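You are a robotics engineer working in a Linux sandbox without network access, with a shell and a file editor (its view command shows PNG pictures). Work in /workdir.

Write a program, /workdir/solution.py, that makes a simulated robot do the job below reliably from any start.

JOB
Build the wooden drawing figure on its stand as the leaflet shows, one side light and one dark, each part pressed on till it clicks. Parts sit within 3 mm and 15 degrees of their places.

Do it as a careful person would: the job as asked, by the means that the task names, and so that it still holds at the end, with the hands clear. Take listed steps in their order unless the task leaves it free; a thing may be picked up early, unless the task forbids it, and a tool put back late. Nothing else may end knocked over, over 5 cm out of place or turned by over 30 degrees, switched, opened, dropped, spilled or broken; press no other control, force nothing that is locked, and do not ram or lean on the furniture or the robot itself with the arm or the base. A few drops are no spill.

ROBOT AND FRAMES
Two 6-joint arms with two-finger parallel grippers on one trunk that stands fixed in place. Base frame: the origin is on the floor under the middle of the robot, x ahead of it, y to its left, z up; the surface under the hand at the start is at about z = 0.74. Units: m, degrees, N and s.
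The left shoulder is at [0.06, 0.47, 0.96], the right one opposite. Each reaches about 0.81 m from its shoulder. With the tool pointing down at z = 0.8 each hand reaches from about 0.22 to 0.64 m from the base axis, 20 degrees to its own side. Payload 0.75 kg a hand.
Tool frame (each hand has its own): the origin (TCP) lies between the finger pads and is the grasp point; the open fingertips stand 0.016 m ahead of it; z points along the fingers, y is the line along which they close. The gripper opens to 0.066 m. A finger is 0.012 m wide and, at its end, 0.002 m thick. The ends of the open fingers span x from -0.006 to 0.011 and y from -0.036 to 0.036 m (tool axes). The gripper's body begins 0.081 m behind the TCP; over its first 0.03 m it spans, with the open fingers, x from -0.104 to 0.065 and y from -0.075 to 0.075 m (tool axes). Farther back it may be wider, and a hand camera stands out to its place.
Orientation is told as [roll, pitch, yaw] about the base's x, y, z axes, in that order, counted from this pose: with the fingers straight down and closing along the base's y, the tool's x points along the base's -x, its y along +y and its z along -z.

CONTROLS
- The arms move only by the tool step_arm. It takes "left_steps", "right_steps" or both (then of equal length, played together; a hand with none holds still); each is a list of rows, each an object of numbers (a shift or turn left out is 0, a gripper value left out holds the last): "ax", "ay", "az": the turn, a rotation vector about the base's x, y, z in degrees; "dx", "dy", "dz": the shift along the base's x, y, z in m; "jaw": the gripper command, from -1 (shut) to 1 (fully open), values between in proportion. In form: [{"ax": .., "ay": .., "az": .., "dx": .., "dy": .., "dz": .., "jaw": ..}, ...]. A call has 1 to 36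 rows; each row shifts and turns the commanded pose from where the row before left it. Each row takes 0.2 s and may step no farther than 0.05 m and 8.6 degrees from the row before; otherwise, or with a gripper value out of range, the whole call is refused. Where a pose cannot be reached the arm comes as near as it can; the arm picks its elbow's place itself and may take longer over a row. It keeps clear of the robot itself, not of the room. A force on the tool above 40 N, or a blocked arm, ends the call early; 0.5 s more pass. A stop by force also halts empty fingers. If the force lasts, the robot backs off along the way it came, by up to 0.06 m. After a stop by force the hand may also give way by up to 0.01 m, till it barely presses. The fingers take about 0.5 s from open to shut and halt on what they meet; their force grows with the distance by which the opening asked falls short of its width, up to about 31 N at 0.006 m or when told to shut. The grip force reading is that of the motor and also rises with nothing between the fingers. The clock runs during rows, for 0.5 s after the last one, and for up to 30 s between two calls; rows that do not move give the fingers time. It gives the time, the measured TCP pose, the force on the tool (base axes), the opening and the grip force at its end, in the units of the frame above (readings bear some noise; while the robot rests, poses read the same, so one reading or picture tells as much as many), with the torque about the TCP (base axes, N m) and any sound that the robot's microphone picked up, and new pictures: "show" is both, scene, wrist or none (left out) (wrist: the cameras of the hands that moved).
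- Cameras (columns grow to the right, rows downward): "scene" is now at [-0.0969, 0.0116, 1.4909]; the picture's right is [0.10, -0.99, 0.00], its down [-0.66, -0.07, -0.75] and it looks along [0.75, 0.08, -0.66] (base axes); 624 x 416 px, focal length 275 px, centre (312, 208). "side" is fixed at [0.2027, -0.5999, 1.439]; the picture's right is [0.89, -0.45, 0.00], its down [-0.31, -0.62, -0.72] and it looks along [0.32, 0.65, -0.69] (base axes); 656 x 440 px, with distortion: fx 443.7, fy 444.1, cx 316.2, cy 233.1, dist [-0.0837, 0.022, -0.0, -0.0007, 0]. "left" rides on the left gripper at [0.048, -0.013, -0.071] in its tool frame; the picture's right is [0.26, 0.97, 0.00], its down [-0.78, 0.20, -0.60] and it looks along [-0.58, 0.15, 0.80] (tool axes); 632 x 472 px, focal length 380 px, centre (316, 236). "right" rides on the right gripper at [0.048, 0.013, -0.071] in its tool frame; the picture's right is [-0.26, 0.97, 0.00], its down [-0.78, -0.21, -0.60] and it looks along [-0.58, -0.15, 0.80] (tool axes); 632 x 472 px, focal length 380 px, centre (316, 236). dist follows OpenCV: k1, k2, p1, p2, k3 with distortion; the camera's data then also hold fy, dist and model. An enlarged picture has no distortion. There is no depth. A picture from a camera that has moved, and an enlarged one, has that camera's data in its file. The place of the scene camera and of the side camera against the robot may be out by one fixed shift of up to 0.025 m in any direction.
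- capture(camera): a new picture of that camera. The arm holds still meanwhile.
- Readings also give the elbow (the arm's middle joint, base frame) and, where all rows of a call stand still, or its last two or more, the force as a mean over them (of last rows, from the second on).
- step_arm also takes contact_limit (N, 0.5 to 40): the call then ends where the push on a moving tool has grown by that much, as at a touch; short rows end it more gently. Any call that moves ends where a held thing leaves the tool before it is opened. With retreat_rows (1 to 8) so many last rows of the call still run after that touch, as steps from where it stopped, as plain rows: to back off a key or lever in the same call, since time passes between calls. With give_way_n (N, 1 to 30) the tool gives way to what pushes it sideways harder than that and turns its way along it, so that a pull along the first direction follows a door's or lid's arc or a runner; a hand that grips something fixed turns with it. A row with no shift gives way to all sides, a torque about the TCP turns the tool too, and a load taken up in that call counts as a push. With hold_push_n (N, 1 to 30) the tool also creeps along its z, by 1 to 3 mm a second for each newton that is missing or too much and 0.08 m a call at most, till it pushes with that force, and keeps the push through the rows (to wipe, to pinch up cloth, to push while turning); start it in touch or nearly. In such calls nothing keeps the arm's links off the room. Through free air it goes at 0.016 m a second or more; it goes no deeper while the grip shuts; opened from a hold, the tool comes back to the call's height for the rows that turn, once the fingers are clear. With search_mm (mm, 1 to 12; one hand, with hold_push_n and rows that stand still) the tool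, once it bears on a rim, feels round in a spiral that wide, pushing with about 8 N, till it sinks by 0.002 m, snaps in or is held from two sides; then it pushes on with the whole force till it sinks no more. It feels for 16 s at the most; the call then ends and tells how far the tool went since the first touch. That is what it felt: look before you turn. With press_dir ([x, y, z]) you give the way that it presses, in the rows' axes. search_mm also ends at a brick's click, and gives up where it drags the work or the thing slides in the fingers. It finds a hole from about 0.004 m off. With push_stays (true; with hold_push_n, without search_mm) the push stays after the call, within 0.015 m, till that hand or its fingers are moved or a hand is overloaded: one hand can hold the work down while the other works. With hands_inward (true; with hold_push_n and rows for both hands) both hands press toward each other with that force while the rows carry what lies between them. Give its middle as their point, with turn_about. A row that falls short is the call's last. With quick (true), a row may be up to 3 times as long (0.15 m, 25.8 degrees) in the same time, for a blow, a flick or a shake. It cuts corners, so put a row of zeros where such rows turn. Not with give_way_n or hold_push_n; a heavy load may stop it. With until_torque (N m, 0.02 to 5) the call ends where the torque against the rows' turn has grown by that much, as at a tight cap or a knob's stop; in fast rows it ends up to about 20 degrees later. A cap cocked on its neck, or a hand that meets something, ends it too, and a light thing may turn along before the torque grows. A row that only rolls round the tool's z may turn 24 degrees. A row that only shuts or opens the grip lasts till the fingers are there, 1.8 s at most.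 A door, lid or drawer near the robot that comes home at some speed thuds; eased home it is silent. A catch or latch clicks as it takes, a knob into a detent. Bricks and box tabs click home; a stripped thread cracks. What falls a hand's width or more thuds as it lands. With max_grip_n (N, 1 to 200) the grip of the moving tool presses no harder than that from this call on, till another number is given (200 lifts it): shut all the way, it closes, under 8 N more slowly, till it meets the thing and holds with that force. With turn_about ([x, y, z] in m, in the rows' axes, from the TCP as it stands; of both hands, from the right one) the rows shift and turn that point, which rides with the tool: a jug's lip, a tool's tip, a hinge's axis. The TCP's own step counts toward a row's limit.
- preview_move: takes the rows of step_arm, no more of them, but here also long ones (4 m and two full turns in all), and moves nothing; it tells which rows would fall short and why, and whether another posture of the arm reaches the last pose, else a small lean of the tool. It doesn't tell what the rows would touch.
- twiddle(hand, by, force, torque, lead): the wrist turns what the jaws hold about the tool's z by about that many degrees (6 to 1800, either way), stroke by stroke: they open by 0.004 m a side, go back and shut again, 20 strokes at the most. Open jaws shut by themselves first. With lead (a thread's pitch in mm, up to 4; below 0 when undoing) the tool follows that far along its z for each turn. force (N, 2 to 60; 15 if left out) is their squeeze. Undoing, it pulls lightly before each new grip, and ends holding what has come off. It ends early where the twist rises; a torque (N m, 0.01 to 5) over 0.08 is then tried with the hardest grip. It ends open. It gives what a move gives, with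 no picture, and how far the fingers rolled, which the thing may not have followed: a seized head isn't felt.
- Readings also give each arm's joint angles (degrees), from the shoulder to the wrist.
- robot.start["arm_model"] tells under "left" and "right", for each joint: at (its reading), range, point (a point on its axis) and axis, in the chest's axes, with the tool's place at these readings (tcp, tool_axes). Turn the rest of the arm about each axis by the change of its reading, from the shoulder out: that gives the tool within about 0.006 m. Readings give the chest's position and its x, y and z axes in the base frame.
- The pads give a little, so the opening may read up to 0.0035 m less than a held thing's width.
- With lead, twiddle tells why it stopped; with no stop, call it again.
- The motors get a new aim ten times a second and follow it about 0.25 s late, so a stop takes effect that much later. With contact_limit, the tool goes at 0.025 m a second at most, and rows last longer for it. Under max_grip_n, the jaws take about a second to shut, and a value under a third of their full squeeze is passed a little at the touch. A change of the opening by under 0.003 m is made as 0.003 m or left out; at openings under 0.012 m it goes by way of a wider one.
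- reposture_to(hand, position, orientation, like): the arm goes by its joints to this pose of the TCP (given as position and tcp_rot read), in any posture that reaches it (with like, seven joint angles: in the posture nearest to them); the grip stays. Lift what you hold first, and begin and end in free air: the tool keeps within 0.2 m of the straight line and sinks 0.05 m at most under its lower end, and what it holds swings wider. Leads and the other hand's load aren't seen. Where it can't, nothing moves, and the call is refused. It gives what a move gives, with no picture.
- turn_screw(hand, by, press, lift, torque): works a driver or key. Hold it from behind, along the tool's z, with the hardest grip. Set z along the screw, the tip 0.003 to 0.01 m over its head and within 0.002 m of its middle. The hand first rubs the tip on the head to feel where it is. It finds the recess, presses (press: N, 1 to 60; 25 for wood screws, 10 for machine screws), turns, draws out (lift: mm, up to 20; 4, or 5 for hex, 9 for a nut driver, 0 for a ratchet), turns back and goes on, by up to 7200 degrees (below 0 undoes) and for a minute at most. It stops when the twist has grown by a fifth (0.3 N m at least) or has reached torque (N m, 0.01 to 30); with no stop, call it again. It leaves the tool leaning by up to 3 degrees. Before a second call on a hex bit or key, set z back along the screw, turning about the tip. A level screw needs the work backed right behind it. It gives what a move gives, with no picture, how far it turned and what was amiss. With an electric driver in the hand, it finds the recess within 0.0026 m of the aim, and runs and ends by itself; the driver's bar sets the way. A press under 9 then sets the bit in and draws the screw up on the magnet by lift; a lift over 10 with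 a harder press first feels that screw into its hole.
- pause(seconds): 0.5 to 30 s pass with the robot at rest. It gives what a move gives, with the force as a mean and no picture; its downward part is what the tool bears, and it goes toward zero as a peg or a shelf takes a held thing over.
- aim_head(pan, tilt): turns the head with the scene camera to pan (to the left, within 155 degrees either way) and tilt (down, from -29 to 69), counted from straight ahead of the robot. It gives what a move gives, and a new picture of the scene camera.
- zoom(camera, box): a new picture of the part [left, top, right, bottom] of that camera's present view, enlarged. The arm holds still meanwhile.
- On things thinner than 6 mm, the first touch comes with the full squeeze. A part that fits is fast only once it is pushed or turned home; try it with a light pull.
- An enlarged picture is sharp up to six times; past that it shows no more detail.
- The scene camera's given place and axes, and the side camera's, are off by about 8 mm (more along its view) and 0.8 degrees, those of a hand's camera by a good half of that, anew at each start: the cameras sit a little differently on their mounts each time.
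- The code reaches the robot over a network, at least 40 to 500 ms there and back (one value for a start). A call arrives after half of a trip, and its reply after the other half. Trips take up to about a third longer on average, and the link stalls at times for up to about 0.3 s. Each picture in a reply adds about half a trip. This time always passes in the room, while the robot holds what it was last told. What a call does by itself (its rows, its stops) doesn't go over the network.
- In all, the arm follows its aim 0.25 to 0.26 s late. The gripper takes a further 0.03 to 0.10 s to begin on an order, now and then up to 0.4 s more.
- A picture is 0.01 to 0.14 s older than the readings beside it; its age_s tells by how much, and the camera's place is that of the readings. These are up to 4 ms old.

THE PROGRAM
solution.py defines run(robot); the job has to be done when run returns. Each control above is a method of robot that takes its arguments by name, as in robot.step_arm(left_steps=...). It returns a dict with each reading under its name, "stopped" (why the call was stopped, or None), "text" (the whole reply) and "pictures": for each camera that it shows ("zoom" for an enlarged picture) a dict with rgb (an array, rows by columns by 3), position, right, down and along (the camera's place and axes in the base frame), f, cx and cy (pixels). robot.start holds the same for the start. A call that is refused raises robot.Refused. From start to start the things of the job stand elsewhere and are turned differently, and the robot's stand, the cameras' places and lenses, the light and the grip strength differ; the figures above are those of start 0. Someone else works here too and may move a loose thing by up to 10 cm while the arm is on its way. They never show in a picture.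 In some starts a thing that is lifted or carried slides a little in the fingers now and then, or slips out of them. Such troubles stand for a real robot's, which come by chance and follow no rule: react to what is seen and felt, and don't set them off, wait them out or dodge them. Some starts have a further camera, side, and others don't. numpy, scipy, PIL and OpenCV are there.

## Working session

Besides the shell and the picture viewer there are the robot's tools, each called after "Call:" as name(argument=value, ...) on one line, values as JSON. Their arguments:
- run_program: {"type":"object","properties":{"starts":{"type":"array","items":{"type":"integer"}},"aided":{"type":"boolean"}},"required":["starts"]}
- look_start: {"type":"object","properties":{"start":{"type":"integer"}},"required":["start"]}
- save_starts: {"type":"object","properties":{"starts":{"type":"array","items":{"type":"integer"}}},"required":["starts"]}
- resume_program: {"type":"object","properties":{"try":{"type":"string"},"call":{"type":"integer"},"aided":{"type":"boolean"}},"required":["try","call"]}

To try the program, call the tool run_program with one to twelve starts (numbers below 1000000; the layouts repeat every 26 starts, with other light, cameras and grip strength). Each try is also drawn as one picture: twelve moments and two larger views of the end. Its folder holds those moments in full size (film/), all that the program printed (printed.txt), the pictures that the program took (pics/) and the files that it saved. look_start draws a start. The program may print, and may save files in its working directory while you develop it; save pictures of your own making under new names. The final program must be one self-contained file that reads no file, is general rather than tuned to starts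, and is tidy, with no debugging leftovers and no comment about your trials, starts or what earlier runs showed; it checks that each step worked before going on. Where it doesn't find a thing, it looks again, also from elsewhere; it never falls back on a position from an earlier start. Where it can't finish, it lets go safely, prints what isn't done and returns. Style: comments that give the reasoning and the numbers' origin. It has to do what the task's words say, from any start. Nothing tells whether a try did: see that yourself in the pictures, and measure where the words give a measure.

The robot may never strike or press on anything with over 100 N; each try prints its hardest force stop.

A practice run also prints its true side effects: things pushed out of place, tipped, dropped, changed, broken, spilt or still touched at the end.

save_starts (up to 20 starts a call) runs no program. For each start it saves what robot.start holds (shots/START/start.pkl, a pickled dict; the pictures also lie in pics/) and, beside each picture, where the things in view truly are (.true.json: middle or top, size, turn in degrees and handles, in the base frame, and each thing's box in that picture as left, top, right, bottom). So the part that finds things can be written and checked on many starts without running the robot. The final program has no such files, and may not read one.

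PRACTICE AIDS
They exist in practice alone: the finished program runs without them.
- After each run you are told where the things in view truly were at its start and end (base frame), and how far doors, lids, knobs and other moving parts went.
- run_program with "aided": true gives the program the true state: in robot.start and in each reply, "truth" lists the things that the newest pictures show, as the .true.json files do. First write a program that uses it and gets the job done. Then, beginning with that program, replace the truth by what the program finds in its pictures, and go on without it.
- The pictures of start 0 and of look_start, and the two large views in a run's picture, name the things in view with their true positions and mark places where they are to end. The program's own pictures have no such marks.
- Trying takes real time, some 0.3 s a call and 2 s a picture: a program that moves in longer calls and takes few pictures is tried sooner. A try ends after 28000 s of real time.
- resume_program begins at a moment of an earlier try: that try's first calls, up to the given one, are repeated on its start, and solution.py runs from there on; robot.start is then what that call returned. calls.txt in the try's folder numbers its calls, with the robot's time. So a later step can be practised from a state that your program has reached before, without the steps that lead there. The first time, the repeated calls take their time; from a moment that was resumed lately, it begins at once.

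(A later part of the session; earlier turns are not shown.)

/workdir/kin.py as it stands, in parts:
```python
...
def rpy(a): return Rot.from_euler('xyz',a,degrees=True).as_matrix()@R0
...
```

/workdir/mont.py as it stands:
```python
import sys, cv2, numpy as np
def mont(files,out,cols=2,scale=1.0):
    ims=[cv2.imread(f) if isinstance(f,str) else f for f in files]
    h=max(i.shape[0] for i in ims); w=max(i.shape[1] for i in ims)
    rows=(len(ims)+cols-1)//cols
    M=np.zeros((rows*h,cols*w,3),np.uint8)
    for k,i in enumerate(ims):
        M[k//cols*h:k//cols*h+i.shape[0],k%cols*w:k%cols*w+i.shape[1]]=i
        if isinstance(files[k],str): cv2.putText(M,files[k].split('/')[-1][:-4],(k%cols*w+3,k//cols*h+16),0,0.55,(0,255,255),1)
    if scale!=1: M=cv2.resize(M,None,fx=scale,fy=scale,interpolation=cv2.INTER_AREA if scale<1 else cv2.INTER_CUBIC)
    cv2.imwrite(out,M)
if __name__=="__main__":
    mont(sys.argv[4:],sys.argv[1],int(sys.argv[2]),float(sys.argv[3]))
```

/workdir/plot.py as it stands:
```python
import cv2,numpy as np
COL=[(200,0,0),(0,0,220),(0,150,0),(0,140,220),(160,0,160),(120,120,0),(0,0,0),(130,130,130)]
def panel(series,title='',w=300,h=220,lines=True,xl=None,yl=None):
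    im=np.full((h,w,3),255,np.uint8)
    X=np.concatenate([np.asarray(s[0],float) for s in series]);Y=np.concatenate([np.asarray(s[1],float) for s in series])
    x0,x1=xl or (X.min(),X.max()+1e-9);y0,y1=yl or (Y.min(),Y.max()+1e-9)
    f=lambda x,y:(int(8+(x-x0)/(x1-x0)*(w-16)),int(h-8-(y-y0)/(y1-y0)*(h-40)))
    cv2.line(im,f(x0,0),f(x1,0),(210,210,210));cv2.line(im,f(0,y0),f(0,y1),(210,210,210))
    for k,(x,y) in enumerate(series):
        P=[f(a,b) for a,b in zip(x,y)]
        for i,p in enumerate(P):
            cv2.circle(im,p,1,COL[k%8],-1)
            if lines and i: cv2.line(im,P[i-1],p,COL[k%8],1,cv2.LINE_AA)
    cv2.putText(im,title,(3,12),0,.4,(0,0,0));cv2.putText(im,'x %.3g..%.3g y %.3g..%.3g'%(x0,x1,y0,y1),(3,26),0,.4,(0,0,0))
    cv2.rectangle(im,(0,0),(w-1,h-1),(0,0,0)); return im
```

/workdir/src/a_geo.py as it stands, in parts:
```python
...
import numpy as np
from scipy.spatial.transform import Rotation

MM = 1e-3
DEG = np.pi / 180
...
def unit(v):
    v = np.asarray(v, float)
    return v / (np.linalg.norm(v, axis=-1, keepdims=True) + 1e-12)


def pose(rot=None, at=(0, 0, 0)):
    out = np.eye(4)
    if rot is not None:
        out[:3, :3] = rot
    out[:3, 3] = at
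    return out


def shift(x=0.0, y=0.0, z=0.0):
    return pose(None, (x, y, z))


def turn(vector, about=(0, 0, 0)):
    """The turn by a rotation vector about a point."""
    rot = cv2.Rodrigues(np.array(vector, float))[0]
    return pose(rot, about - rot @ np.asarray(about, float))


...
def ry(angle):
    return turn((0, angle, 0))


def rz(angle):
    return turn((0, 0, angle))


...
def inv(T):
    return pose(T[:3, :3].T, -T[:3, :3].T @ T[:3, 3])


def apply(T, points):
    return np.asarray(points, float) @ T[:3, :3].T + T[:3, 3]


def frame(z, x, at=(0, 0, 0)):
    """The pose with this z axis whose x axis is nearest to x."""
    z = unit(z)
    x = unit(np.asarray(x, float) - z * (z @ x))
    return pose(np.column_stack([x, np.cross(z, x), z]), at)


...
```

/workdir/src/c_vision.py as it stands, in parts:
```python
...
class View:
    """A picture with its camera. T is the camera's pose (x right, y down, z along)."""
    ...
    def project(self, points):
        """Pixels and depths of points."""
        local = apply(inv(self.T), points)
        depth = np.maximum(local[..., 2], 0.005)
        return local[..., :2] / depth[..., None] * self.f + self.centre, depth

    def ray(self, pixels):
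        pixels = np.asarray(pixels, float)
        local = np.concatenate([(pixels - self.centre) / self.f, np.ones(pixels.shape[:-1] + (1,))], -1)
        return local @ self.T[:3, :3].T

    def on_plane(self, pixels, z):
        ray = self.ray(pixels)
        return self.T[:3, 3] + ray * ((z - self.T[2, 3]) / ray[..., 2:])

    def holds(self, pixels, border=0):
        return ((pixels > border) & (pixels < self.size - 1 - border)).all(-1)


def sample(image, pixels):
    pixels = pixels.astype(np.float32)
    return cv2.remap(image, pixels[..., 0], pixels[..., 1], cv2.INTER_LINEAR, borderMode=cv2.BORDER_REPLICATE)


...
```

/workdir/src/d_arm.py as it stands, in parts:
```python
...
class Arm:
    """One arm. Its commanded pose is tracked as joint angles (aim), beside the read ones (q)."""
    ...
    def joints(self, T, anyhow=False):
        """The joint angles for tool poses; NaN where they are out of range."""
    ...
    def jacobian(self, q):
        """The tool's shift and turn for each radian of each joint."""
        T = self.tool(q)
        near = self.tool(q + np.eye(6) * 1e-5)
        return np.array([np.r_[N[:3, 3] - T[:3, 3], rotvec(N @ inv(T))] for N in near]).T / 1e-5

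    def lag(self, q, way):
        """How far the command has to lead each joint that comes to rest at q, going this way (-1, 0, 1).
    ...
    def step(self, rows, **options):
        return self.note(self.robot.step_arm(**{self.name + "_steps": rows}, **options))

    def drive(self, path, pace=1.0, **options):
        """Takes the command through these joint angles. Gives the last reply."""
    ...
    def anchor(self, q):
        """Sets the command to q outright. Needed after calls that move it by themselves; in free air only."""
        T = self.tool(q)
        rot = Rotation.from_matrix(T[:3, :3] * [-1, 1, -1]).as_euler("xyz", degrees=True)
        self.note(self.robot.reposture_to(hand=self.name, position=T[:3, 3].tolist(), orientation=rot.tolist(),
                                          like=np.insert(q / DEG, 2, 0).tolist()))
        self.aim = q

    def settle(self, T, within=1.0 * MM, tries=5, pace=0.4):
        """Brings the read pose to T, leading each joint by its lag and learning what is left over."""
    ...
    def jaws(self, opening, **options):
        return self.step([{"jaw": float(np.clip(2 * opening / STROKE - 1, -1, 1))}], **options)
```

Call:
run_program(starts=[4], aided=true)

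```text
start 4: the program ran to its end; ended at 24 s after 14 calls; force stops 0; side effects: none; picture: runs/010_start4/film.png
truly, at the start (base frame, m): weighted figure stand middle [0.462, 0.07, 0.83], turned -90.0 degrees; light foot middle [0.348, 0.091, 0.758], turned -30.0 degrees; light shin middle [0.276, 0.313, 0.749], turned 112.0 degrees; light thigh middle [0.461, 0.21, 0.759], turned 131.0 degrees; dark foot middle [0.364, -0.023, 0.758], turned -10.0 degrees; dark shin middle [0.358, -0.073, 0.757], turned 19.0 degrees; dark thigh middle [0.324, -0.189, 0.759], turned 162.0 degrees; hips middle [0.562, 0.096, 0.764], turned 89.0 degrees; chest middle [0.442, -0.283, 0.755], turned 171.0 degrees; head middle [0.527, 0.29, 0.772], turned -90.0 degrees; light upper arm middle [0.587, 0.017, 0.748], turned -50.0 degrees; light forearm middle [0.412, 0.322, 0.755], turned -14.0 degrees; light hand middle [0.349, 0.346, 0.755], turned 24.0 degrees; dark upper arm middle [0.428, -0.046, 0.757], turned -46.0 degrees; dark forearm middle [0.467, -0.099, 0.755], turned -2.0 degrees; dark hand middle [0.61, 0.095, 0.746], turned 132.0 degrees
truly, at the end (base frame, m): weighted figure stand middle [0.408, 0.058, 0.837], turned -139.0 degrees; light foot middle [0.339, 0.092, 0.759], turned -78.0 degrees; light shin middle [0.276, 0.313, 0.749], turned 112.0 degrees; light thigh middle [0.461, 0.21, 0.759], turned 131.0 degrees; dark foot middle [0.364, -0.023, 0.758], turned -10.0 degrees; dark shin middle [0.358, -0.073, 0.757], turned 19.0 degrees; dark thigh middle [0.324, -0.189, 0.759], turned 162.0 degrees; hips middle [0.562, 0.096, 0.764], turned 89.0 degrees; chest middle [0.442, -0.283, 0.755], turned 171.0 degrees; head middle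 [0.527, 0.29, 0.772], turned -90.0 degrees; light upper arm middle [0.587, 0.017, 0.748], turned -50.0 degrees; light forearm middle [0.412, 0.322, 0.755], turned -14.0 degrees; light hand middle [0.349, 0.346, 0.755], turned 24.0 degrees; dark upper arm middle [0.428, -0.046, 0.757], turned -46.0 degrees; dark forearm middle [0.467, -0.099, 0.755], turned -2.0 degrees; dark hand middle [0.61, 0.095, 0.746], turned 132.0 degrees
{'name': 'weighted figure stand', 'centre': [0.462, 0.07, 0.83], 'size': [0.11, 0.11, 0.162], 'yaw': -90.0, 'tilt': 0, 'foot_top_z': [0.749, 0.911]} [0.0599 0.47   0.96  ]
True (np.float64(0.0008999999999999502), np.float64(0.0024682681423354794))
True (np.float64(0.0007810249675906949), np.float64(0.005477263640528948)) [-2.2  2.3 -2.4]
time_s: 12.2
left_position: [0.4639, 0.0703, 0.8913]
left_tcp_rot: [0.0, -35.2, -49.9]
left_force: [-2.9, 2.2, -0.6]
left_mean force: [-3.07, 2.63, -1.39]
left_moment: [-0.13, -0.12, 0.1]
left_finger_gap: 0.0047
left_grasp_force: 32.9
left_joint angles: [43.4, 27.4, 0.0, 91.4, 8.5, 26.5, -13.0]
left_elbow: [0.199, 0.3391, 1.1991]
right_position: [0.2007, -0.5, 1.0977]
right_tcp_rot: [0.0, 0.5, 0.3]
right_force: [3.5, 2.0, 3.5]
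right_mean force: [3.69, 1.25, 2.67]
right_moment: [-0.08, -0.09, -0.08]
right_finger_gap: 0.0659
right_grasp_force: 0.1
right_joint angles: [-11.9, -39.8, 0.0, 116.6, -0.1, 103.8, -12.3]
right_elbow: [-0.0831, -0.4397, 1.229]
left joints allow a turn about the tool's z of: [160.0, -190.0]
chest position: [-0.0, 0.0, 0.96]
chest axes: [[1.0, 0.0, -0.0001], [0.0, 1.0, 0.0], [0.0001, 0.0, 1.0]]
head pan, tilt: [7.8, 43.4]
None [-0.0075  0.0086  0.0092] [  1.3   0.2 -12.2] [{'name': 'weighted figure stand', 'centre': [0.451, 0.076, 0.839], 'size': [0.11, 0.11, 0.162], 'yaw': -92.0, 'tilt': 1, 'foot_top_z': [0.757, 0.921]}]
None [-0.0067  0.0044 -0.0208] [-8.6  5.8 -5.5] [{'name': 'weighted figure stand', 'centre': [0.393, 0.072, 0.856], 'size': [0.11, 0.11, 0.162], 'yaw': -141.0, 'tilt': 3, 'foot_top_z': [0.771, 0.941]}]
None [ 0.0076  0.0002 -0.0361] [ 6.7 -3.  12.8] [{'name': 'weighted figure stand', 'centre': [0.404, 0.068, 0.841], 'size': [0.11, 0.11, 0.162], 'yaw': -140.0, 'tilt': 6, 'foot_top_z': [0.753, 0.929]}]
```

```bash
cd /workdir && cat > e5.py <<'E'
def run(robot):
    np.set_printoptions(precision=2,suppress=True,linewidth=200)
    L,R=Arm(robot,'left'),Arm(robot,'right')
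    t={x['name']:x for x in robot.start['truth']}['weighted figure stand']
    def tl(az,pitch,at): return shift(*at)@rz(az*DEG)@ry((90+pitch)*DEG)
    R.anchor(R.joints(tl(0,90,(.2,-.5,1.1))))
    c=np.array(t['centre']); T=tl(-50,55,c+[0,0,.06])
    L.anchor(L.joints(shift(0,0,.08)@T))
    def cyc():
        q=L.joints(shift(0,0,.1)@T); L.drive([q],.3); o=[]
        for s in (1,-1,1,-1):
            L.drive([q+s*2.5*DEG*np.array([1,-1,1,1,1,1])],.15); L.step([{}]*3)
            o.append(np.r_[L.force,(L.aim-L.q)/DEG])
        o=np.array(o); print('mean',o.mean(0),'half',(o[::2].mean(0)-o[1::2].mean(0))/2)
    cyc(); print(L.lag(L.q,0)/DEG,(L.lag(L.q,1)-L.lag(L.q,0))/DEG,L.jacobian(L.q)[2])
    L.settle(shift(0,0,.06)@T); L.settle(T); L.jaws(0)
    cyc()
    L.drive([L.joints(T)],.2)
    L.jaws(.066)
    L.drive([L.joints(shift(0,0,.05)@T)])
E
cat src/a_geo.py src/d_arm.py e5.py > solution.py
```

```text
(no output)
```

Call:
run_program(starts=[4], aided=true)

```text
start 4: the program ran to its end; ended at 63 s after 34 calls; force stops 0; side effects: none; picture: runs/011_start4/film.png
truly, at the start (base frame, m): weighted figure stand middle [0.462, 0.07, 0.83], turned -90.0 degrees; light foot middle [0.348, 0.091, 0.758], turned -30.0 degrees; light shin middle [0.276, 0.313, 0.749], turned 112.0 degrees; light thigh middle [0.461, 0.21, 0.759], turned 131.0 degrees; dark foot middle [0.364, -0.023, 0.758], turned -10.0 degrees; dark shin middle [0.358, -0.073, 0.757], turned 19.0 degrees; dark thigh middle [0.324, -0.189, 0.759], turned 162.0 degrees; hips middle [0.562, 0.096, 0.764], turned 89.0 degrees; chest middle [0.442, -0.283, 0.755], turned 171.0 degrees; head middle [0.527, 0.29, 0.772], turned -90.0 degrees; light upper arm middle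 [0.587, 0.017, 0.748], turned -50.0 degrees; light forearm middle [0.412, 0.322, 0.755], turned -14.0 degrees; light hand middle [0.349, 0.346, 0.755], turned 24.0 degrees; dark upper arm middle [0.428, -0.046, 0.757], turned -46.0 degrees; dark forearm middle [0.467, -0.099, 0.755], turned -2.0 degrees; dark hand middle [0.61, 0.095, 0.746], turned 132.0 degrees
truly, at the end (base frame, m): weighted figure stand middle [0.466, 0.067, 0.83], turned -96.0 degrees; light foot middle [0.348, 0.091, 0.758], turned -30.0 degrees; light shin middle [0.276, 0.313, 0.749], turned 112.0 degrees; light thigh middle [0.461, 0.21, 0.759], turned 131.0 degrees; dark foot middle [0.364, -0.023, 0.758], turned -10.0 degrees; dark shin middle [0.358, -0.073, 0.757], turned 19.0 degrees; dark thigh middle [0.324, -0.189, 0.759], turned 162.0 degrees; hips middle [0.562, 0.096, 0.764], turned 89.0 degrees; chest middle [0.442, -0.283, 0.755], turned 171.0 degrees; head middle [0.527, 0.29, 0.772], turned -90.0 degrees; light upper arm middle [0.587, 0.017, 0.748], turned -50.0 degrees; light forearm middle [0.412, 0.322, 0.755], turned -14.0 degrees; light hand middle [0.349, 0.346, 0.755], turned 24.0 degrees; dark upper arm middle [0.428, -0.046, 0.757], turned -46.0 degrees; dark forearm middle [0.467, -0.099, 0.755], turned -2.0 degrees; dark hand middle [0.61, 0.095, 0.746], turned 132.0 degrees
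mean [ 0.22 -0.75 -0.65 -0.03 -1.01 -0.83  0.04  0.03 -0.06] half [ 9.48 -8.21  0.32  0.2  -0.67  0.58  0.48 -0.1  -0.18]
[ 0.   -1.17 -0.62  0.    0.    0.  ] [0.25 0.77 0.56 0.17 0.13 0.23] [ 0.   -0.58 -0.41  0.01 -0.12  0.  ]
mean [-0.09 -0.88 -6.47 -0.02 -2.07 -1.    0.13 -0.52  0.07] half [11.51 -9.69 -0.39  0.23 -0.88  0.47  0.48  0.31  0.06]
```

```bash
cd /workdir
cat > /tmp/c.py <<'E'
import os,sys; os.chdir('/workdir'); sys.path.insert(0,'.')
from shapefit import *
from plot import panel
import json
ims=[];P=[]
def lc(c): c=np.log(np.array(c,float)+8); return np.array([c[0]-c[1],c[2]-c[1]])
R={}
for s in list(range(20))+list(range(26,46)):
    d=pickle.load(open(f'shots/{s}/start.pkl','rb'))
    for cam in ('left','right','scene'):
        v=View(d['pictures'][cam]); th=json.load(open(f'shots/{s}/pics/000_{cam}.true.json'))['things']
        L=np.log(v.rgb+8); a=L[...,0]-L[...,1]; b=L[...,2]-L[...,1]
        yy,xx=np.mgrid[:v.size[1],:v.size[0]]; X=v.on_plane(np.stack([xx,yy],-1),.745); on=(X[...,0]>.3)&(X[...,0]<.65)&(abs(X[...,1])<.45)&(v.rgb.max(2)>70)
        g=on&(a<-.1)&(b<-.03); bo=on&(b>.04)&(a<.1)
        if g.sum()>200:R.setdefault('table',[]).append(lc(np.median(v.rgb[g],0)))
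        if bo.sum()>200:R.setdefault('board',[]).append(lc(np.median(v.rgb[bo],0)))
        if cam!='scene':
            R.setdefault('finger',[]).append(lc(np.median(np.r_[v.rgb[400:440,20:60].reshape(-1,3),v.rgb[400:440,580:620].reshape(-1,3)],0)))
            for t in th:
                if 'box' in t and any(k in t['name'] for k in('thigh','shin','upper')):
                    x0,y0,x1,y1=t['box']; c=v.rgb[(y0+y1)//2,(x0+x1)//2]
                    if lc(c)[0]>.12: R.setdefault(t['name'].split()[0],[]).append(lc(c))
for k,v in R.items(): v=np.array(v); print(k,len(v),np.percentile(v,[1,10,50,90,99],axis=0).T.round(2).tolist())
cv2.imwrite('v/a.png',panel([(np.array(v)[:,0],np.array(v)[:,1]) for v in R.values()],' '.join(R),700,600,False))
for n,h,d,t,pc,z,r in pickle.load(open('runs/009_start13/views.pkl','rb'))[:8]:
    a,b=View(pc),View(z); yy,xx=np.mgrid[:b.size[1]:8,:b.size[0]:8]; u=a.project(b.T[:3,3]+b.ray(np.stack([xx,yy],-1)))[0]
    print(n,np.median(sample(a.rgb,u).reshape(-1,3),0),np.median(b.rgb[::8,::8].reshape(-1,3),0),a.rgb.mean((0,1)),b.rgb.mean((0,1)))
E
python3 /tmp/c.py
```

```text
table 113 [[-0.19, -0.15, -0.12, -0.11, -0.1], [-0.22, -0.18, -0.15, -0.12, -0.09]]
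board 114 [[-0.08, -0.04, -0.02, 0.0, 0.03], [0.04, 0.05, 0.07, 0.1, 0.13]]
finger 80 [[0.02, 0.05, 0.1, 0.17, 0.21], [-0.8, -0.53, -0.11, -0.05, -0.02]]
light 104 [[0.13, 0.18, 0.27, 0.32, 0.35], [-0.39, -0.37, -0.32, -0.28, -0.22]]
dark 130 [[0.23, 0.28, 0.33, 0.38, 0.41], [-0.3, -0.27, -0.22, -0.15, -0.12]]
weighted figure stand [126.23 141.72 121.  ] [127.08 141.95 121.51] [118.45 122.15 118.6 ] [146.54 141.05 124.04]
weighted figure stand [107.29 115.99  98.69] [117.59 126.53 109.06] [110.7  110.74 104.63] [135.44 130.94 116.53]
weighted figure stand [111.92 121.4  104.75] [114.92 124.97 108.31] [107.2  105.44  96.32] [122.87 120.54 109.69]
light foot [122.56 134.74 118.9 ] [114.51 126.42 110.89] [108.56 109.2  105.71] [117.55 124.2  109.2 ]
light foot [ 97.46 110.09  93.17] [111.84 125.23 107.42] [100.77 100.64  92.03] [113.15 119.12 106.88]
light foot [140.29 154.48 134.75] [106.22 117.33 101.35] [111.93 113.13 106.45] [ 99.35 103.47  90.8 ]
light foot [133.33 141.13 121.97] [119.56 126.53 108.54] [114.17 113.41 110.27] [123.04 118.02 101.07]
light shin [162.54 171.27 198.36] [138.92 143.54 158.42] [122.52 130.51 127.56] [136.06 136.78 143.62]
```

View /workdir/v/a.png

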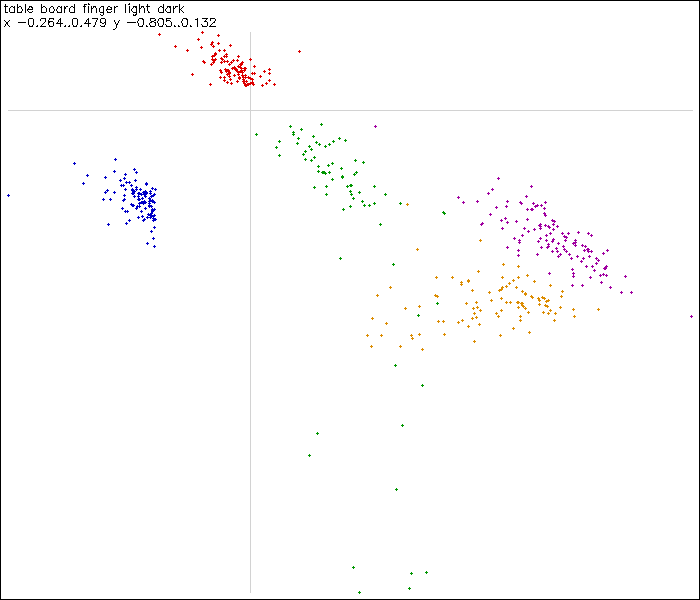

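```bash
cd /workdir && ls runs/004_start2/pics | head -30; cat e1.py; cat runs/004_start2/pics/003_*.json | head -c 900
```

```text
000_left.json
000_left.png
000_right.json
000_right.png
000_scene.json
000_scene.png
000_side.json
000_side.png
002_scene.json
002_scene.png
003_zoom.json
003_zoom.png
004_zoom.json
004_zoom.png
def run(robot):
    b=Rec(robot); h='left'
    def st(**k):
        p0,R=pose(b.last,h); t0=b.last['time_s']
        n=k.pop('n',1); kw=k.pop('kw',{})
        r=b.step_arm(left_steps=[k]*n,**kw); p,R1=pose(r,h)
        print(k,n,'->',np.round((p-p0)*1000,1),np.round(np.degrees(logr(R1@R.T)),1),r['left_force'],r['left_joint angles'],round(r['time_s']-t0,1))
    b.go('right',[.2,-.45,1.1],tool(0,90))
    tp=np.array([.42,.06,.92]); TR=tool(-70,35)
    r=b.go(h,tp,TR); print(r['text'])
    p,R=pose(r,h); print(p-tp,np.degrees(logr(R@TR.T)))
    t=time.time()
    for i in range(3): st()
    st(n=5)
    for ax in ('dx','dy','dz'):
        for i in range(6): st(**{ax:0.001})
        for i in range(8): st(**{ax:-0.001})
        st(**{ax:0.005}); st(**{ax:-0.005}); st(**{ax:0.01}); st(**{ax:-0.01})
    print('real',time.time()-t)
    b.save()
{"position": [-0.11, 0.0001, 1.4716], "right": [0.0013, -1.0, 0.0], "down": [-0.7877, -0.001, -0.6161], "along": [0.6161, 0.0008, -0.7877], "f": 1006.0, "cx": 553.3, "cy": 204.4, "age_s": 0.034}
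```

```bash
cd /workdir && cat > /tmp/c.py <<'E'
import os,sys; os.chdir('/workdir'); sys.path.insert(0,'.')
from shapefit import *
import json,glob
def load(f):
    p=json.load(open(f[:-4]+'.json')); p['rgb']=cv2.imread(f)[:,:,::-1]; return p
ims=[]
for s in (2,7,10,16):
    out=np.zeros((500,1000,3),np.uint8)
    yy,xx=np.mgrid[:500,:1000]; X=np.stack([.72-yy*1e-3,.5-xx*1e-3,yy*0+.749],-1)
    for f in sorted(glob.glob(f'runs/004_start{s}/pics/*zoom.png')):
        p=load(f); v=View(p); u,_=v.project(X); m=v.holds(u,2); out[m]=sample(p['rgb'].copy(),u)[m][:,::-1]
    ims.append(out)
mont(ims,'v/a.png',2,.95)
E
python3 /tmp/c.py
```

```text
(no output)
```

View /workdir/v/a.png

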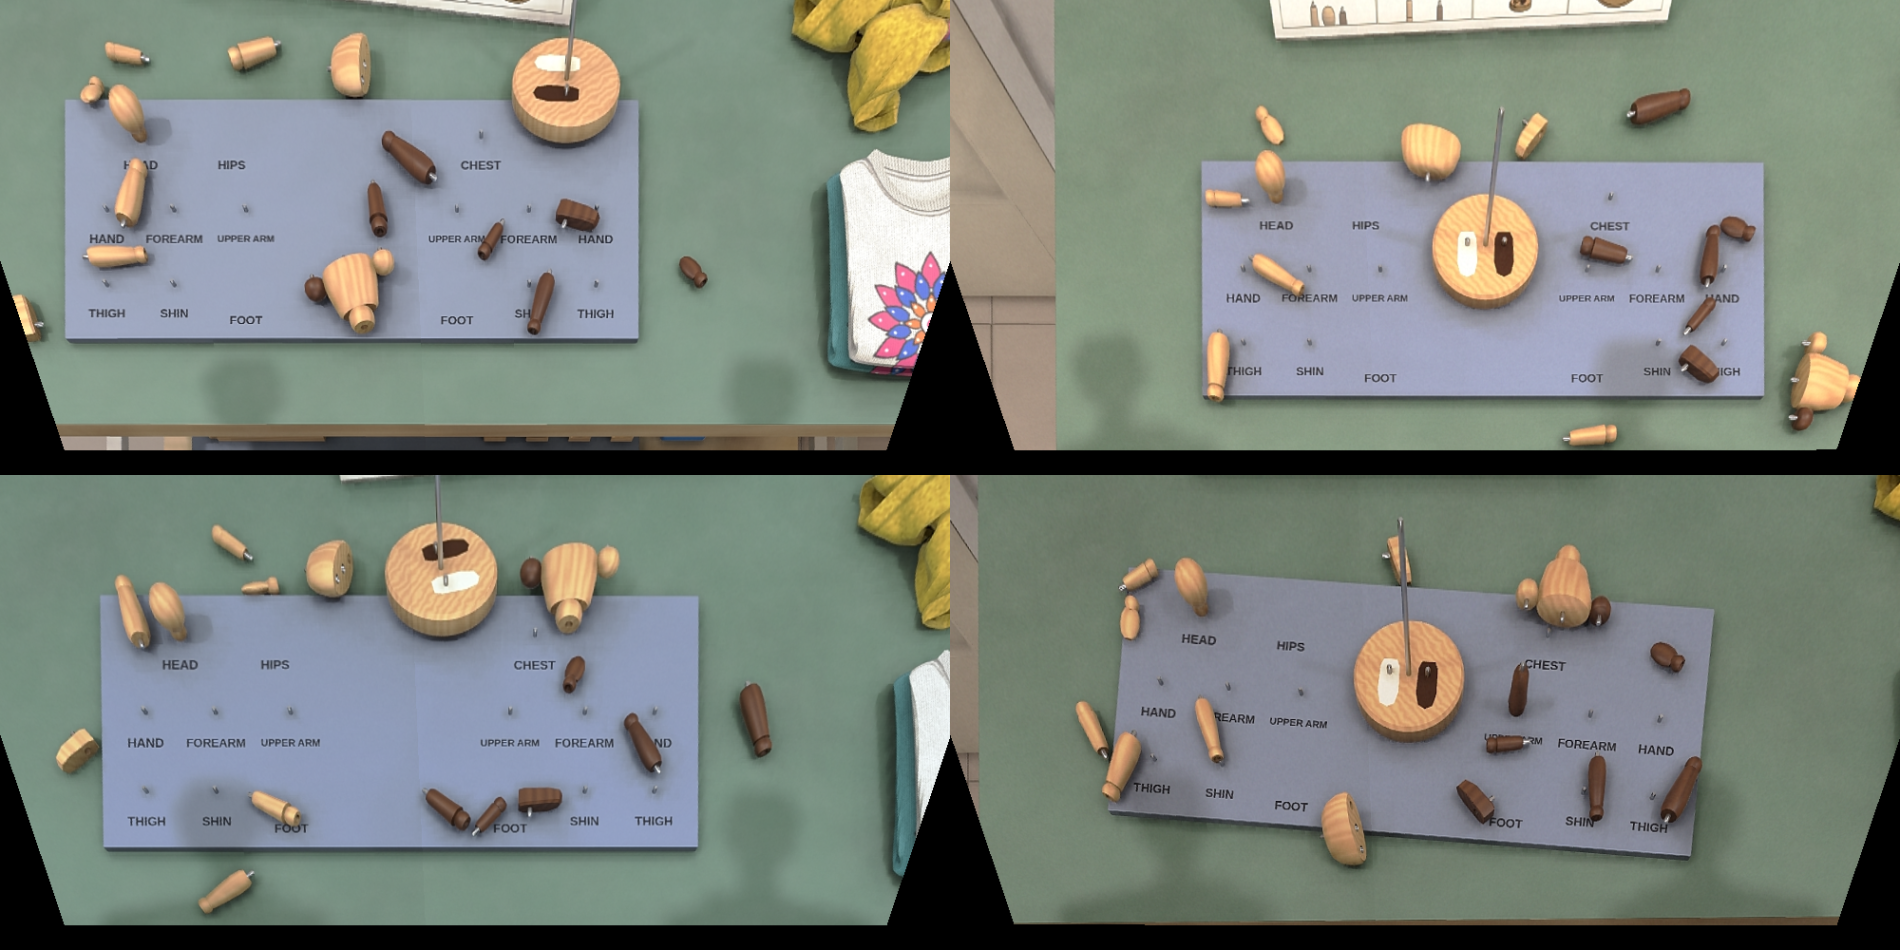

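```bash
cd /workdir
sed -i 's/^from scipy.spatial.transform import Rotation/from scipy.spatial import ConvexHull\nfrom scipy.spatial.transform import Rotation/' src/a_geo.py
cat > src/b_shapes.py <<'E'
# ---------------------------------------------------------------------------
# Shapes
# ---------------------------------------------------------------------------
# Sizes are in mm, measured from the outlines in close-up pictures. A part's frame has its origin
# at the mouth of its hole and z up along the figure; x runs from the light side to the dark one,
# and the toes point along -y. Turned pieces are given as (height, radius).

PROFILES = {
    "pin": [(0, 2.0), (6.6, 2.0), (8, 1.0)],
    "shin ball": [(0, 5.8), (2, 6.9), (4.5, 7.1), (6.8, 6.75), (9.5, 5.2)],
    "shin": [(9.7, 5.9), (10.6, 6.2), (29, 8.0), (41.4, 8.9), (51.4, 8.3), (56, 6.4)],
    "thigh ball": [(0, 6.6), (2.3, 8), (5.5, 8.4), (8.1, 7.9), (11.2, 6.1)],
    "thigh": [(10.9, 6.3), (11.9, 7.9), (32.2, 10.1), (46, 11.1), (57, 10.5), (62, 8.2)],
    "upper arm ball": [(0, 6.5), (2.6, 8), (5.5, 8.3), (8, 7.9), (10.7, 6.4)],
    "upper arm": [(11, 6.9), (12, 9.1), (44.5, 7.2), (48, 5.8)],
    "forearm ball": [(0, 5.4), (2, 6.5), (4.2, 6.8), (6.5, 6.4), (8.7, 5.1)],
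    "forearm": [(8.8, 5.3), (9.8, 6.5), (33, 5.65), (36, 4.4)],
    "hand ball": [(0, 5.4), (2, 6.5), (4.2, 6.8), (6.5, 6.4), (9.6, 5), (12.8, 3.9)],
    "hand": [(10, 6.5), (16, 9.1), (24, 9.45), (31.9, 7.5), (36, 3.4)],
    "hips": [(0, 29.2), (3.2, 31), (11.9, 31), (24, 27), (32.3, 19.7)],
    "chest ball": [(0, 10), (4, 12.3), (7.8, 13), (12.5, 12.3), (16, 9.7)],
    "chest": [(15, 17.3), (18.2, 21), (41, 26.7), (55, 28.6), (63, 25.8)],
    "shoulder": [(42.5, 3.6), (45, 7.7), (47.2, 9.5), (52.8, 11.2), (58, 10.4), (59.5, 8)],
    "head ball": [(0, 5.8), (2.2, 7.1), (4.9, 7.6), (7.4, 7.3), (10, 5.7)],
    "head": [(8.6, 6.1), (15.2, 10.1), (19, 12.3), (28, 14.55), (35.7, 14), (42.6, 10.3), (46, 4)],
    "stand": [(0, 55), (14.7, 55), (18, 51.7)],
    "rod": [(18, 2.5), (160, 2.5), (162, 1.6)],
}
# Depth over width of the pieces that are oval.
OVAL = {"hand": 0.51, "hips": 0.54, "chest": 0.57}
# Corners (half width, y, height) of a foot and of its print on the stand.
FOOT = [(5.1, 11.8, 0), (7.7, 6.6, 0), (8.4, -17.6, 0), (5.7, -28.4, 0), (0.6, -31.3, 0),
        (5.6, 12, 0.9), (8.4, 6.7, 1), (9.05, -18, 1), (6.2, -29, 1), (0.7, -32, 1),
        (5.6, 12, 14), (8.4, 6.7, 13.9), (9.05, -18, 11.8), (6.2, -29, 9.6), (0.7, -32, 9.1),
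        (4.35, 9.7, 16), (6.7, 5.4, 16), (7.1, -17.5, 14.1), (3.75, -29.2, 11.7)]
PRINT = [(6.5, 13, 18.1), (9.5, 6.3, 18.1), (10.3, -18.2, 18.1), (7.3, -30, 18.1), (0.4, -33.5, 18.1)]
LEGS, SHOULDERS, PIN = 19.0, 37.5, 8.0
# The board that the kit lies on: its size, and its parking pins as (across, along) from its middle.
BOARD = (250, 600, 9)
BOARD_PINS = ([(9, s * v) for s in (-1, 1) for v in (110, 185, 255)]
              + [(-70, s * v) for s in (-1, 1) for v in (185, 255)] + [(86, -135), (86, 221)])
TABLE = 0.74
FLOOR = TABLE + BOARD[2] * MM


class Piece:
    """A convex piece: its corners, its faces' planes, and what it looks like."""

    def __init__(self, corners, stuff):
        self.points, self.stuff = np.asarray(corners, float) * MM, stuff
        planes = ConvexHull(self.points, qhull_options="QJ").equations
        self.planes = planes[np.unique(planes.round(3), axis=0, return_index=True)[1]]

    def outside(self, points):
        """How far points lie outside, at least (below 0: inside)."""
        return (points @ self.planes[:, :3].T + self.planes[:, 3]).max(-1)


def turned(name, stuff, x=0.0, z=0.0):
    height, radius = np.array(PROFILES[name], float).T[..., None]
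    around = np.linspace(0, 2 * np.pi, int(np.clip(radius.max() * 4, 12, 56)) // 4 * 4, endpoint=False)
    rings = [x + radius * np.cos(around), radius * OVAL.get(name, 1) * np.sin(around), z + height + 0 * around]
    return Piece(np.stack(rings, -1).reshape(-1, 3), stuff)


def mirrored(corners, stuff, x=0.0):
    return Piece(np.vstack([corners, np.multiply(corners, (-1, 1, 1))]) + (x, 0, 0), stuff)


def box(xs, ys, zs, stuff="black"):
    return Piece(list(itertools.product(xs, ys, zs)), stuff)


def kind_of(name):
    return name.replace("light ", "").replace("dark ", "")


def height_of(name):
    """Where a part's pin begins (mm)."""
    return 16 if "foot" in name else PROFILES[kind_of(name)][-1][0]


def pieces_of(name):
    kind, wood, top = kind_of(name), "dark" if "dark" in name else "light", height_of(name)
    if kind == "stand":
        return [turned("stand", wood), turned("rod", "metal"),
                mirrored(PRINT, "cream", -LEGS), turned("pin", "metal", -LEGS, top),
                mirrored(PRINT, "dark", LEGS), turned("pin", "metal", LEGS, top)]
    out = [mirrored(FOOT, wood)] if kind == "foot" else [turned(k, wood) for k in (kind, kind + " ball") if k in PROFILES]
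    if kind not in ("hand", "head"):
        out.append(turned("pin", "metal", 0, top))
    if kind == "chest":
        for x, stuff in ((-SHOULDERS, "light"), (SHOULDERS, "dark")):
            out += [turned("shoulder", stuff, x), turned("pin", "metal", x, height_of("shoulder"))]
    return out


class Thing:
    """Rigid pieces with a pose."""

    def __init__(self, name, T, pieces=None):
        self.name, self.T = name, T
        self.pieces = pieces or SHAPES[name]
        self.points = np.vstack([piece.points for piece in self.pieces])
        solid = np.vstack([piece.points for piece in self.pieces if piece.stuff != "metal"])
        self.middle = (solid.min(0) + solid.max(0)) / 2
        self.score = 0.0

    @property
    def centre(self):
        return apply(self.T, self.middle)


def both(*kinds):
    return [shade + kind for kind in kinds for shade in ("light ", "dark ")]


# The leaflet's order.
ORDER = both("foot", "shin", "thigh") + ["hips", "chest", "head"] + both("upper arm", "forearm", "hand")
SHAPES = {name: pieces_of(name) for name in ["stand"] + ORDER}


def seat_of(name):
    """A part's place in the stand's frame."""
    kind = kind_of(name)
    stack = ["stand", "foot", "shin", "thigh", "hips"]
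    arm = ["shoulder", "upper arm", "forearm", "hand"]
    stack += arm if kind in arm else ["chest", "head"]
    x = (SHOULDERS if kind in arm else LEGS) * (("dark" in name) - ("light" in name))
    return shift(x * MM, 0, sum(height_of(k) for k in stack[:stack.index(kind)]) * MM)


# A finger, as (z, half width, inner face, outer face), the faces counted from half the opening.
FINGER = [(16, 5.5, 0, 2), (-14, 16.3, 4.5, 16.1), (-60, 30, 11, 36)]
# The rest of a hand: rail, camera, housing, wrist.
HAND_BODY = [box((-40, 30), (-75, 75), (-118, -81)), box((30, 67), (-30, 30), (-110, -73)),
             box((-122, -40), (-27, 27), (-145, -88)), box((-36, 36), (-36, 36), (-235, -118))]


def fingers(opening, sections=3):
    return [Piece([(s * half, side * (opening / MM / 2 + y), z) for z, half, *faces in FINGER[:sections]
                   for y in faces for s in (-1, 1)], "black") for side in (-1, 1)]


E
cat > src/c_vision.py <<'E'
# ---------------------------------------------------------------------------
# Pictures and outline fitting
# ---------------------------------------------------------------------------

def ramp(value, low, high):
    return np.clip((value - low) / (high - low), 0, 1)


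def woodness(rgb):
    """How much colours look like either wood.

    Both woods have red over blue by 0.45 to 0.7 (log); board, table, paper and gripper stay under
    0.3. Yellow things are told by their green, which is far over their blue.
    """
    r, g, b = np.moveaxis(np.log(rgb + 8), -1, 0)
    return ramp(r - b, 0.22, 0.42) * ramp(r - g, 0.02, 0.12) * ramp(g - b - 2 * (r - g), 0.6, 0.35)


class View:
    """A picture with its camera. T is the camera's pose (x right, y down, z along)."""

    def __init__(self, picture):
        rot = np.column_stack([picture[k] for k in ("right", "down", "along")])
        self.T = pose(Rotation.from_matrix(rot).as_matrix(), picture["position"])
        self.f = picture["f"]
        # The given centre counts from the picture's corner, array indices from the first pixel's middle.
        self.centre = np.array([picture["cx"], picture["cy"]]) - 0.5
        self.rgb = cv2.GaussianBlur(picture["rgb"].astype(np.float32), (0, 0), 0.8)
        self.size = np.array(self.rgb.shape[1::-1])
        self.wood = woodness(self.rgb).astype(np.float32)

    def project(self, points):
        """Pixels and depths of points."""
        local = apply(inv(self.T), points)
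        depth = np.maximum(local[..., 2], 0.005)
        return local[..., :2] / depth[..., None] * self.f + self.centre, depth

    def ray(self, pixels):
        pixels = np.asarray(pixels, float)
        local = np.concatenate([(pixels - self.centre) / self.f, np.ones(pixels.shape[:-1] + (1,))], -1)
        return local @ self.T[:3, :3].T

    def on_plane(self, pixels, z):
        ray = self.ray(pixels)
        return self.T[:3, 3] + ray * ((z - self.T[2, 3]) / ray[..., 2:])

    def holds(self, pixels, border=0):
        return ((pixels > border) & (pixels < self.size - 1 - border)).all(-1)


def sample(image, pixels):
    pixels = pixels.astype(np.float32)
    return cv2.remap(image, pixels[..., 0], pixels[..., 1], cv2.INTER_LINEAR, borderMode=cv2.BORDER_REPLICATE)


class Hull:
    """The outline of one piece of a thing in a view."""

    def __init__(self, view, thing, piece):
        self.thing, self.piece = thing, piece
        points = apply(thing.T, piece.points)
        pixels, depth = view.project(points)
        self.low, self.high = pixels.min(0), pixels.max(0)
        self.shows = depth.max() > 0.02 and (self.high > 0).all() and (self.low < view.size).all()
        self.ahead = depth.min() > 0.01
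        self.index = cv2.convexHull(pixels.astype(np.float32), returnPoints=False)[:, 0]
        self.points, self.corners, self.depth = points[self.index], pixels[self.index], depth[self.index]
        self.edges = np.roll(self.corners, -1, 0) - self.corners
        self.normals = unit(self.edges[:, ::-1] * [1, -1])
        self.offsets = (self.normals * self.corners).sum(1)
        self.eye = apply(inv(thing.T), view.T[:3, 3])

    def outside(self, pixels):
        """How far pixels lie outside (below 0: inside)."""
        return (pixels @ self.normals.T - self.offsets).max(1)

    def hides(self, points):
        """Whether points that show within the outline lie behind every face that looks at the camera."""
        planes = self.piece.planes
        planes = planes[planes[:, :3] @ self.eye + planes[:, 3] > 0]
        return (apply(inv(self.thing.T), points) @ planes[:, :3].T + planes[:, 3] < -0.05 * MM).all(1)

    def walk(self, spacing):
        """Points spaced evenly along the outline, with their edges' numbers and shares along these."""
        lengths = np.linalg.norm(np.roll(self.points, -1, 0) - self.points, axis=1)
        ends = np.cumsum(lengths)
        way = np.arange(spacing / 2, ends[-1], max(spacing, ends[-1] / 200))
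        edge = np.searchsorted(ends, way)
        share = 1 - (ends[edge] - way) / lengths[edge]
        return self.points[edge] + share[:, None] * (np.roll(self.points, -1, 0) - self.points)[edge], edge, share


class Outline:
    """Points on the visible outlines of things in a view, one every 1.5 mm. Screens only hide."""

    def __init__(self, view, things, screens=()):
        self.view = view
        hulls = [Hull(view, thing, piece) for thing in [*things, *screens] for piece in thing.pieces]
        hulls = [hull for hull in hulls if hull.shows]
        found = [(np.zeros((0, 3)), np.zeros((0, 2)), np.zeros(0, int))]
        for k, hull in enumerate(hulls):
            if hull.thing in things and hull.ahead:
                places, edge, _ = hull.walk(1.5 * MM)
                found.append((places, hull.normals[edge], np.full(len(edge), k)))
        places, normals, source = map(np.concatenate, zip(*found))
        stuff = np.array([hull.piece.stuff for hull in hulls] + [""])[source]
        owner = np.array([things.index(hull.thing) if hull.thing in things else -1 for hull in hulls] + [-1])[source]
        pixels, depth = view.project(places)
        keep = view.holds(pixels, 4)
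        for k, hull in enumerate(hulls):
            # Edges within 0.7 mm of what may hide them can't be told from its own.
            margin = max(1.5, 0.7 * MM * view.f / hull.depth.mean()) * (2 if hull.thing in screens else 1)
            near = np.flatnonzero(keep & (source != k) & (pixels > hull.low - margin).all(1)
                                  & (pixels < hull.high + margin).all(1))
            if not len(near):
                continue
            out = hull.outside(pixels[near])
            own = owner[near] == (things.index(hull.thing) if hull.thing in things else -1)
            seam = own & (stuff[near] == hull.piece.stuff) & (hull.outside(pixels[near] + normals[near]) < 1)
            inside = places[near].copy()
            rim = out > -1
            if rim.any():
                inward = unit(hull.corners.mean(0) - pixels[near[rim]]) * (out[rim, None] + 1.5) * 1.5
                inside[rim] = view.T[:3, 3] + view.ray(pixels[near[rim]] + inward) * depth[near[rim], None]
            keep[near[seam | ((out < np.where(own, 0, margin)) & hull.hides(inside))]] = False
        self.places, self.pixels, self.normals = places[keep], pixels[keep], normals[keep]
        self.stuff, self.owner, self.scale = stuff[keep], owner[keep], view.f / depth[keep]

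    def edges(self, way):
        """How strong, and how like the expected one, an edge is at these distances (pixels) along each normal."""
        step = way[1] - way[0]
        inset, span = max(2, int(round(2 / step))), max(1, int(round(1 / step)))
        way = way[0] + np.arange(-inset, len(way) + inset) * step
        line = self.pixels[:, None] + way[None, :, None] * self.normals[:, None]
        side = self.normals[:, None, ::-1] * [1, -1] * max(1.2, step / 2)
        rgb = sum(sample(self.view.rgb, line + k * side) for k in (-1, 0, 1)) / 3
        wood = sample(self.view.wood, line)
        at = np.arange(inset, len(way) - inset)
        inner, outer = np.log(rgb[:, at - inset] + 8), np.log(rgb[:, at + inset] + 8)
        strength = np.linalg.norm(rgb[:, at + span] - rgb[:, at - span], axis=2)
        strength /= (rgb[:, at - inset] + rgb[:, at + inset]).mean(2) / 2 + 30
        more = np.moveaxis(inner - outer, 2, 0)
        wood_in, wood_out = wood[:, at - inset], wood[:, at + inset]
        # Wood has to lie inside its edge, with something less red outside or, if it is dark, paler.
        wooden = wood_in * np.maximum(0.25, np.maximum(1 - wood_out, ramp(more[0] - more[2], 0.08, 0.25)))
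        like = {"light": wooden * ramp(inner[..., 0], 3.9, 4.4),
                "dark": np.maximum(wooden * ramp(more[0], 1.0, 0.6), wood_in * ramp(-more[0], 0.2, 0.5)),
                "cream": ramp(more[2], 0.05, 0.25),
                "metal": 0.5 * (1 - 0.8 * wood_in),
                "black": ramp(-more[1], 0.15, 0.6) * ramp(inner[..., 1], 4.6, 4.2),
                "board": ramp(more[2] - more[1], 0.03, 0.1) * (1 - wood_out)}
        likeness = sum((self.stuff == stuff)[:, None] * value for stuff, value in like.items())
        return strength, cv2.blur(likeness.astype(np.float32), (3, 1))

    def find(self, reach):
        """The nearest fitting edge within reach (m) of each point: how far out it lies (m), and how sure that is."""
        reach = np.maximum(reach * self.scale, 2.5)
        step = max(0.5, np.median(reach) / 14)
        way = np.arange(-1, 2 * int(np.median(reach) * 1.3 / step) + 2) * step
        way -= way.mean()
        strength, likeness = self.edges(way)
        rank = np.sqrt(strength) * likeness * np.exp(-0.5 * (way / reach[:, None]) ** 2)
        rows = np.arange(len(reach))
        best = rank[:, 1:-1].argmax(1) + 1
        sure = ramp(rank[rows, best], 0.04, 0.35)
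        for _ in range(2):
            uphill = np.stack([strength[rows, best + k] for k in (-1, 0, 1)]).argmax(0) - 1
            best = np.clip(best + uphill, 1, len(way) - 2)
        before, peak, after = (strength[rows, best + k] for k in (-1, 0, 1))
        fine = np.clip(0.5 * (after - before) / np.maximum(2 * peak - before - after, 1e-6), -1, 1)
        return (way[best] + fine * step) / self.scale, sure * ramp(peak, 0.03, 0.12)

    def slopes(self):
        """How far the points move along their normals for each metre that they are shifted."""
        local = apply(inv(self.view.T), self.places)
        along = -(self.normals * local[:, :2]).sum(1) / local[:, 2]
        return np.column_stack([self.normals, along]) @ self.view.T[:3, :3].T


class Slack:
    """One way in which poses may be wrong: the members move together about a hinge, by these sigmas."""

    def __init__(self, members, hinge, shifts, turns):
        self.members, self.hinge = members, hinge
        self.sigma = np.r_[np.broadcast_to(shifts, 3) * MM, np.broadcast_to(turns, 3) * DEG]
        self.used = np.zeros(6)

    def move(self, step):
        change = self.hinge @ shift(*step[:3]) @ turn(step[3:]) @ inv(self.hinge)
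        for member in self.members:
            member.T = change @ member.T
        self.hinge = shift(*(self.hinge[:3, :3] @ step[:3])) @ self.hinge
        self.used += step


def fit(views, things, slacks, reaches, screens=()):
    """Takes up the slacks so that the things' outlines lie on the pictures' edges.

    Each round looks for edges within the next of the reaches (mm). Leaves in each thing the share
    of its outline that found its edge (score), and gives the covariance of the slacks.
    """
    prior = np.diag(np.concatenate([slack.sigma for slack in slacks]) ** -2)
    known = prior
    for reach in np.multiply(reaches, MM):
        rows = []
        for view in views:
            line = Outline(view, things, screens)
            if not len(line.places):
                continue
            g = line.slopes()
            columns = []
            for slack in slacks:
                sign = np.array([thing in slack.members for thing in things])[line.owner] * 1.0 - (view in slack.members)
                lever = np.cross(line.places - slack.hinge[:3, 3], g)
                columns += [sign[:, None] * (part @ slack.hinge[:3, :3]) for part in (g, lever)]
            rows.append((np.hstack(columns), *line.find(reach), line.scale, line.owner, line.stuff != "metal"))
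        if not rows:
            break
        J, miss, sure, scale, owner, counts = map(np.concatenate, zip(*rows))
        # Edges are good to 0.4 pixels and shapes to 0.15 mm, but their errors hold over three points or so.
        noise = np.hypot(0.4 / scale, 0.15 * MM)
        spread = np.maximum(reach / 3, 1.5 * noise)
        used = np.concatenate([slack.used for slack in slacks])
        step = np.zeros(len(used))
        for _ in range(4):
            weight = sure / (1 + ((miss - J @ step) / spread) ** 2) ** 2 / (3 * np.maximum(noise, reach / 6) ** 2)
            known = J.T @ (J * weight[:, None]) + prior
            step = np.linalg.solve(known, J.T @ (weight * miss) - prior @ used)
        for slack, share in zip(slacks, step.reshape(-1, 6)):
            slack.move(share)
        agree = np.minimum(2 * sure, 1) * np.exp(-0.5 * ((miss - J @ step) / (2.5 * noise)) ** 2)
        for k, thing in enumerate(things):
            mine = (owner == k) & counts
            thing.score, thing.seen = agree[mine].sum() / (mine.sum() + 3), mine.sum()
    return np.linalg.inv(known)


E
cat > dev.py <<'E'
import glob,json,pickle,os,sys,time
for _f in sorted(glob.glob('/workdir/src/[a-y]_*.py')): exec(compile(open(_f).read(),_f,'exec'))
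from mont import mont
np.set_printoptions(precision=2,suppress=True,linewidth=200)
def load(f):
    p=json.load(open(f[:-4]+'.json')); p['rgb']=cv2.imread(f)[:,:,::-1].copy(); return p
def draw(v,things,screens=(),gain=1,k=1):
    im=cv2.resize(np.clip(v.rgb[:,:,::-1]*gain,0,255).astype(np.uint8),None,fx=k,fy=k)
    o=Outline(v,things,screens)
    if len(o.places):
        d,s=o.find(.0008)
        for p,a,b,sc in zip(o.pixels,d,s,o.scale): cv2.circle(im,tuple(np.round(((p+.5)*k-.5)*8).astype(int)),8,(255,255,0) if b>.3 and abs(a)<max(.0005,1/sc) else (255,0,255),-1,cv2.LINE_AA,3)
    return im
E
cat > fingerfit.py <<'E'
from dev import *
from kin import rpy
D=[]
for s in list(range(20))+list(range(26,46)):
    d=pickle.load(open(f'shots/{s}/start.pkl','rb'))
    for h in('left','right'): D.append((h,s,d['pictures'][h],d[h+'_finger_gap'],pose(rpy(d[h+'_tcp_rot']),d[h+'_position'])))
for n,k,r in pickle.load(open('runs/008_start4/log.pkl','rb'))[1:]:
    if 'left' in r.get('pictures',{}): D.append(('left',4,r['pictures']['left'],r['left_finger_gap'],pose(rpy(r['left_tcp_rot']),r['left_position'])))
ims=[]
for h,s,pic,g,T in D[-5:]+D[:7]:
    v=View(pic); v.T=inv(T)@v.T; f=Thing('f',np.eye(4),fingers(g,2)); sl=Slack([v],v.T,4,.5)
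    fit([v],[f],[sl],(6,5,4,3,2,1,1)); print(h,s,g,sl.used[:3]/MM,sl.used[3:]/DEG,f.score)
    ims.append(draw(v,[f],gain=1.6)[130:400,60:580])
mont(ims,'v/a.png',3,1.2)
E
python3 fingerfit.py
```

```text
left 4 0.0659 [ 1.3355 -0.0711  0.6229] [-0.3611 -0.1024 -0.3162] 0.28600063931733816
left 4 0.0428 [ 1.497  -0.1876  0.0046] [-0.4168  0.0055  0.0234] 0.29493937917485497
left 4 0.0259 [ 2.4291  1.5294 -0.7767] [-0.0427 -0.3168 -0.4637] 0.3083951833710693
left 4 0.0169 [ 2.2678  0.6882 -1.4343] [-0.2158 -0.1703 -0.1181] 0.31318017060376124
left 4 0.0 [ 3.4032 -1.3673 -0.2292] [-0.0841 -0.0931 -0.2724] 0.16745296499592516
left 0 0.066 [-0.467  -1.5041  8.7688] [-0.4542 -0.0488  0.0967] 0.33536236815309917
right 0 0.066 [-1.2262 -5.461   4.253 ] [-0.2426  0.0819  0.0785] 0.31756050624361176
left 1 0.066 [-1.552  -0.4325  1.8101] [-0.4766 -0.0483  0.26  ] 0.32624743571663506
right 1 0.066 [5.4049 4.3752 6.2273] [-0.5352  0.3549  0.1891] 0.2640589913603563
left 2 0.0661 [-6.5275 -4.7082  7.0245] [-0.4612 -0.1691  0.7147] 0.34495323704217373
right 2 0.0661 [-0.3996 -2.1742 -1.9265] [-0.4494  0.1791  0.4953] 0.29608725419299375
left 3 0.066 [ 0.4396 -4.3674  2.0675] [-0.4836 -0.1909 -0.0543] 0.31087659601777856
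```

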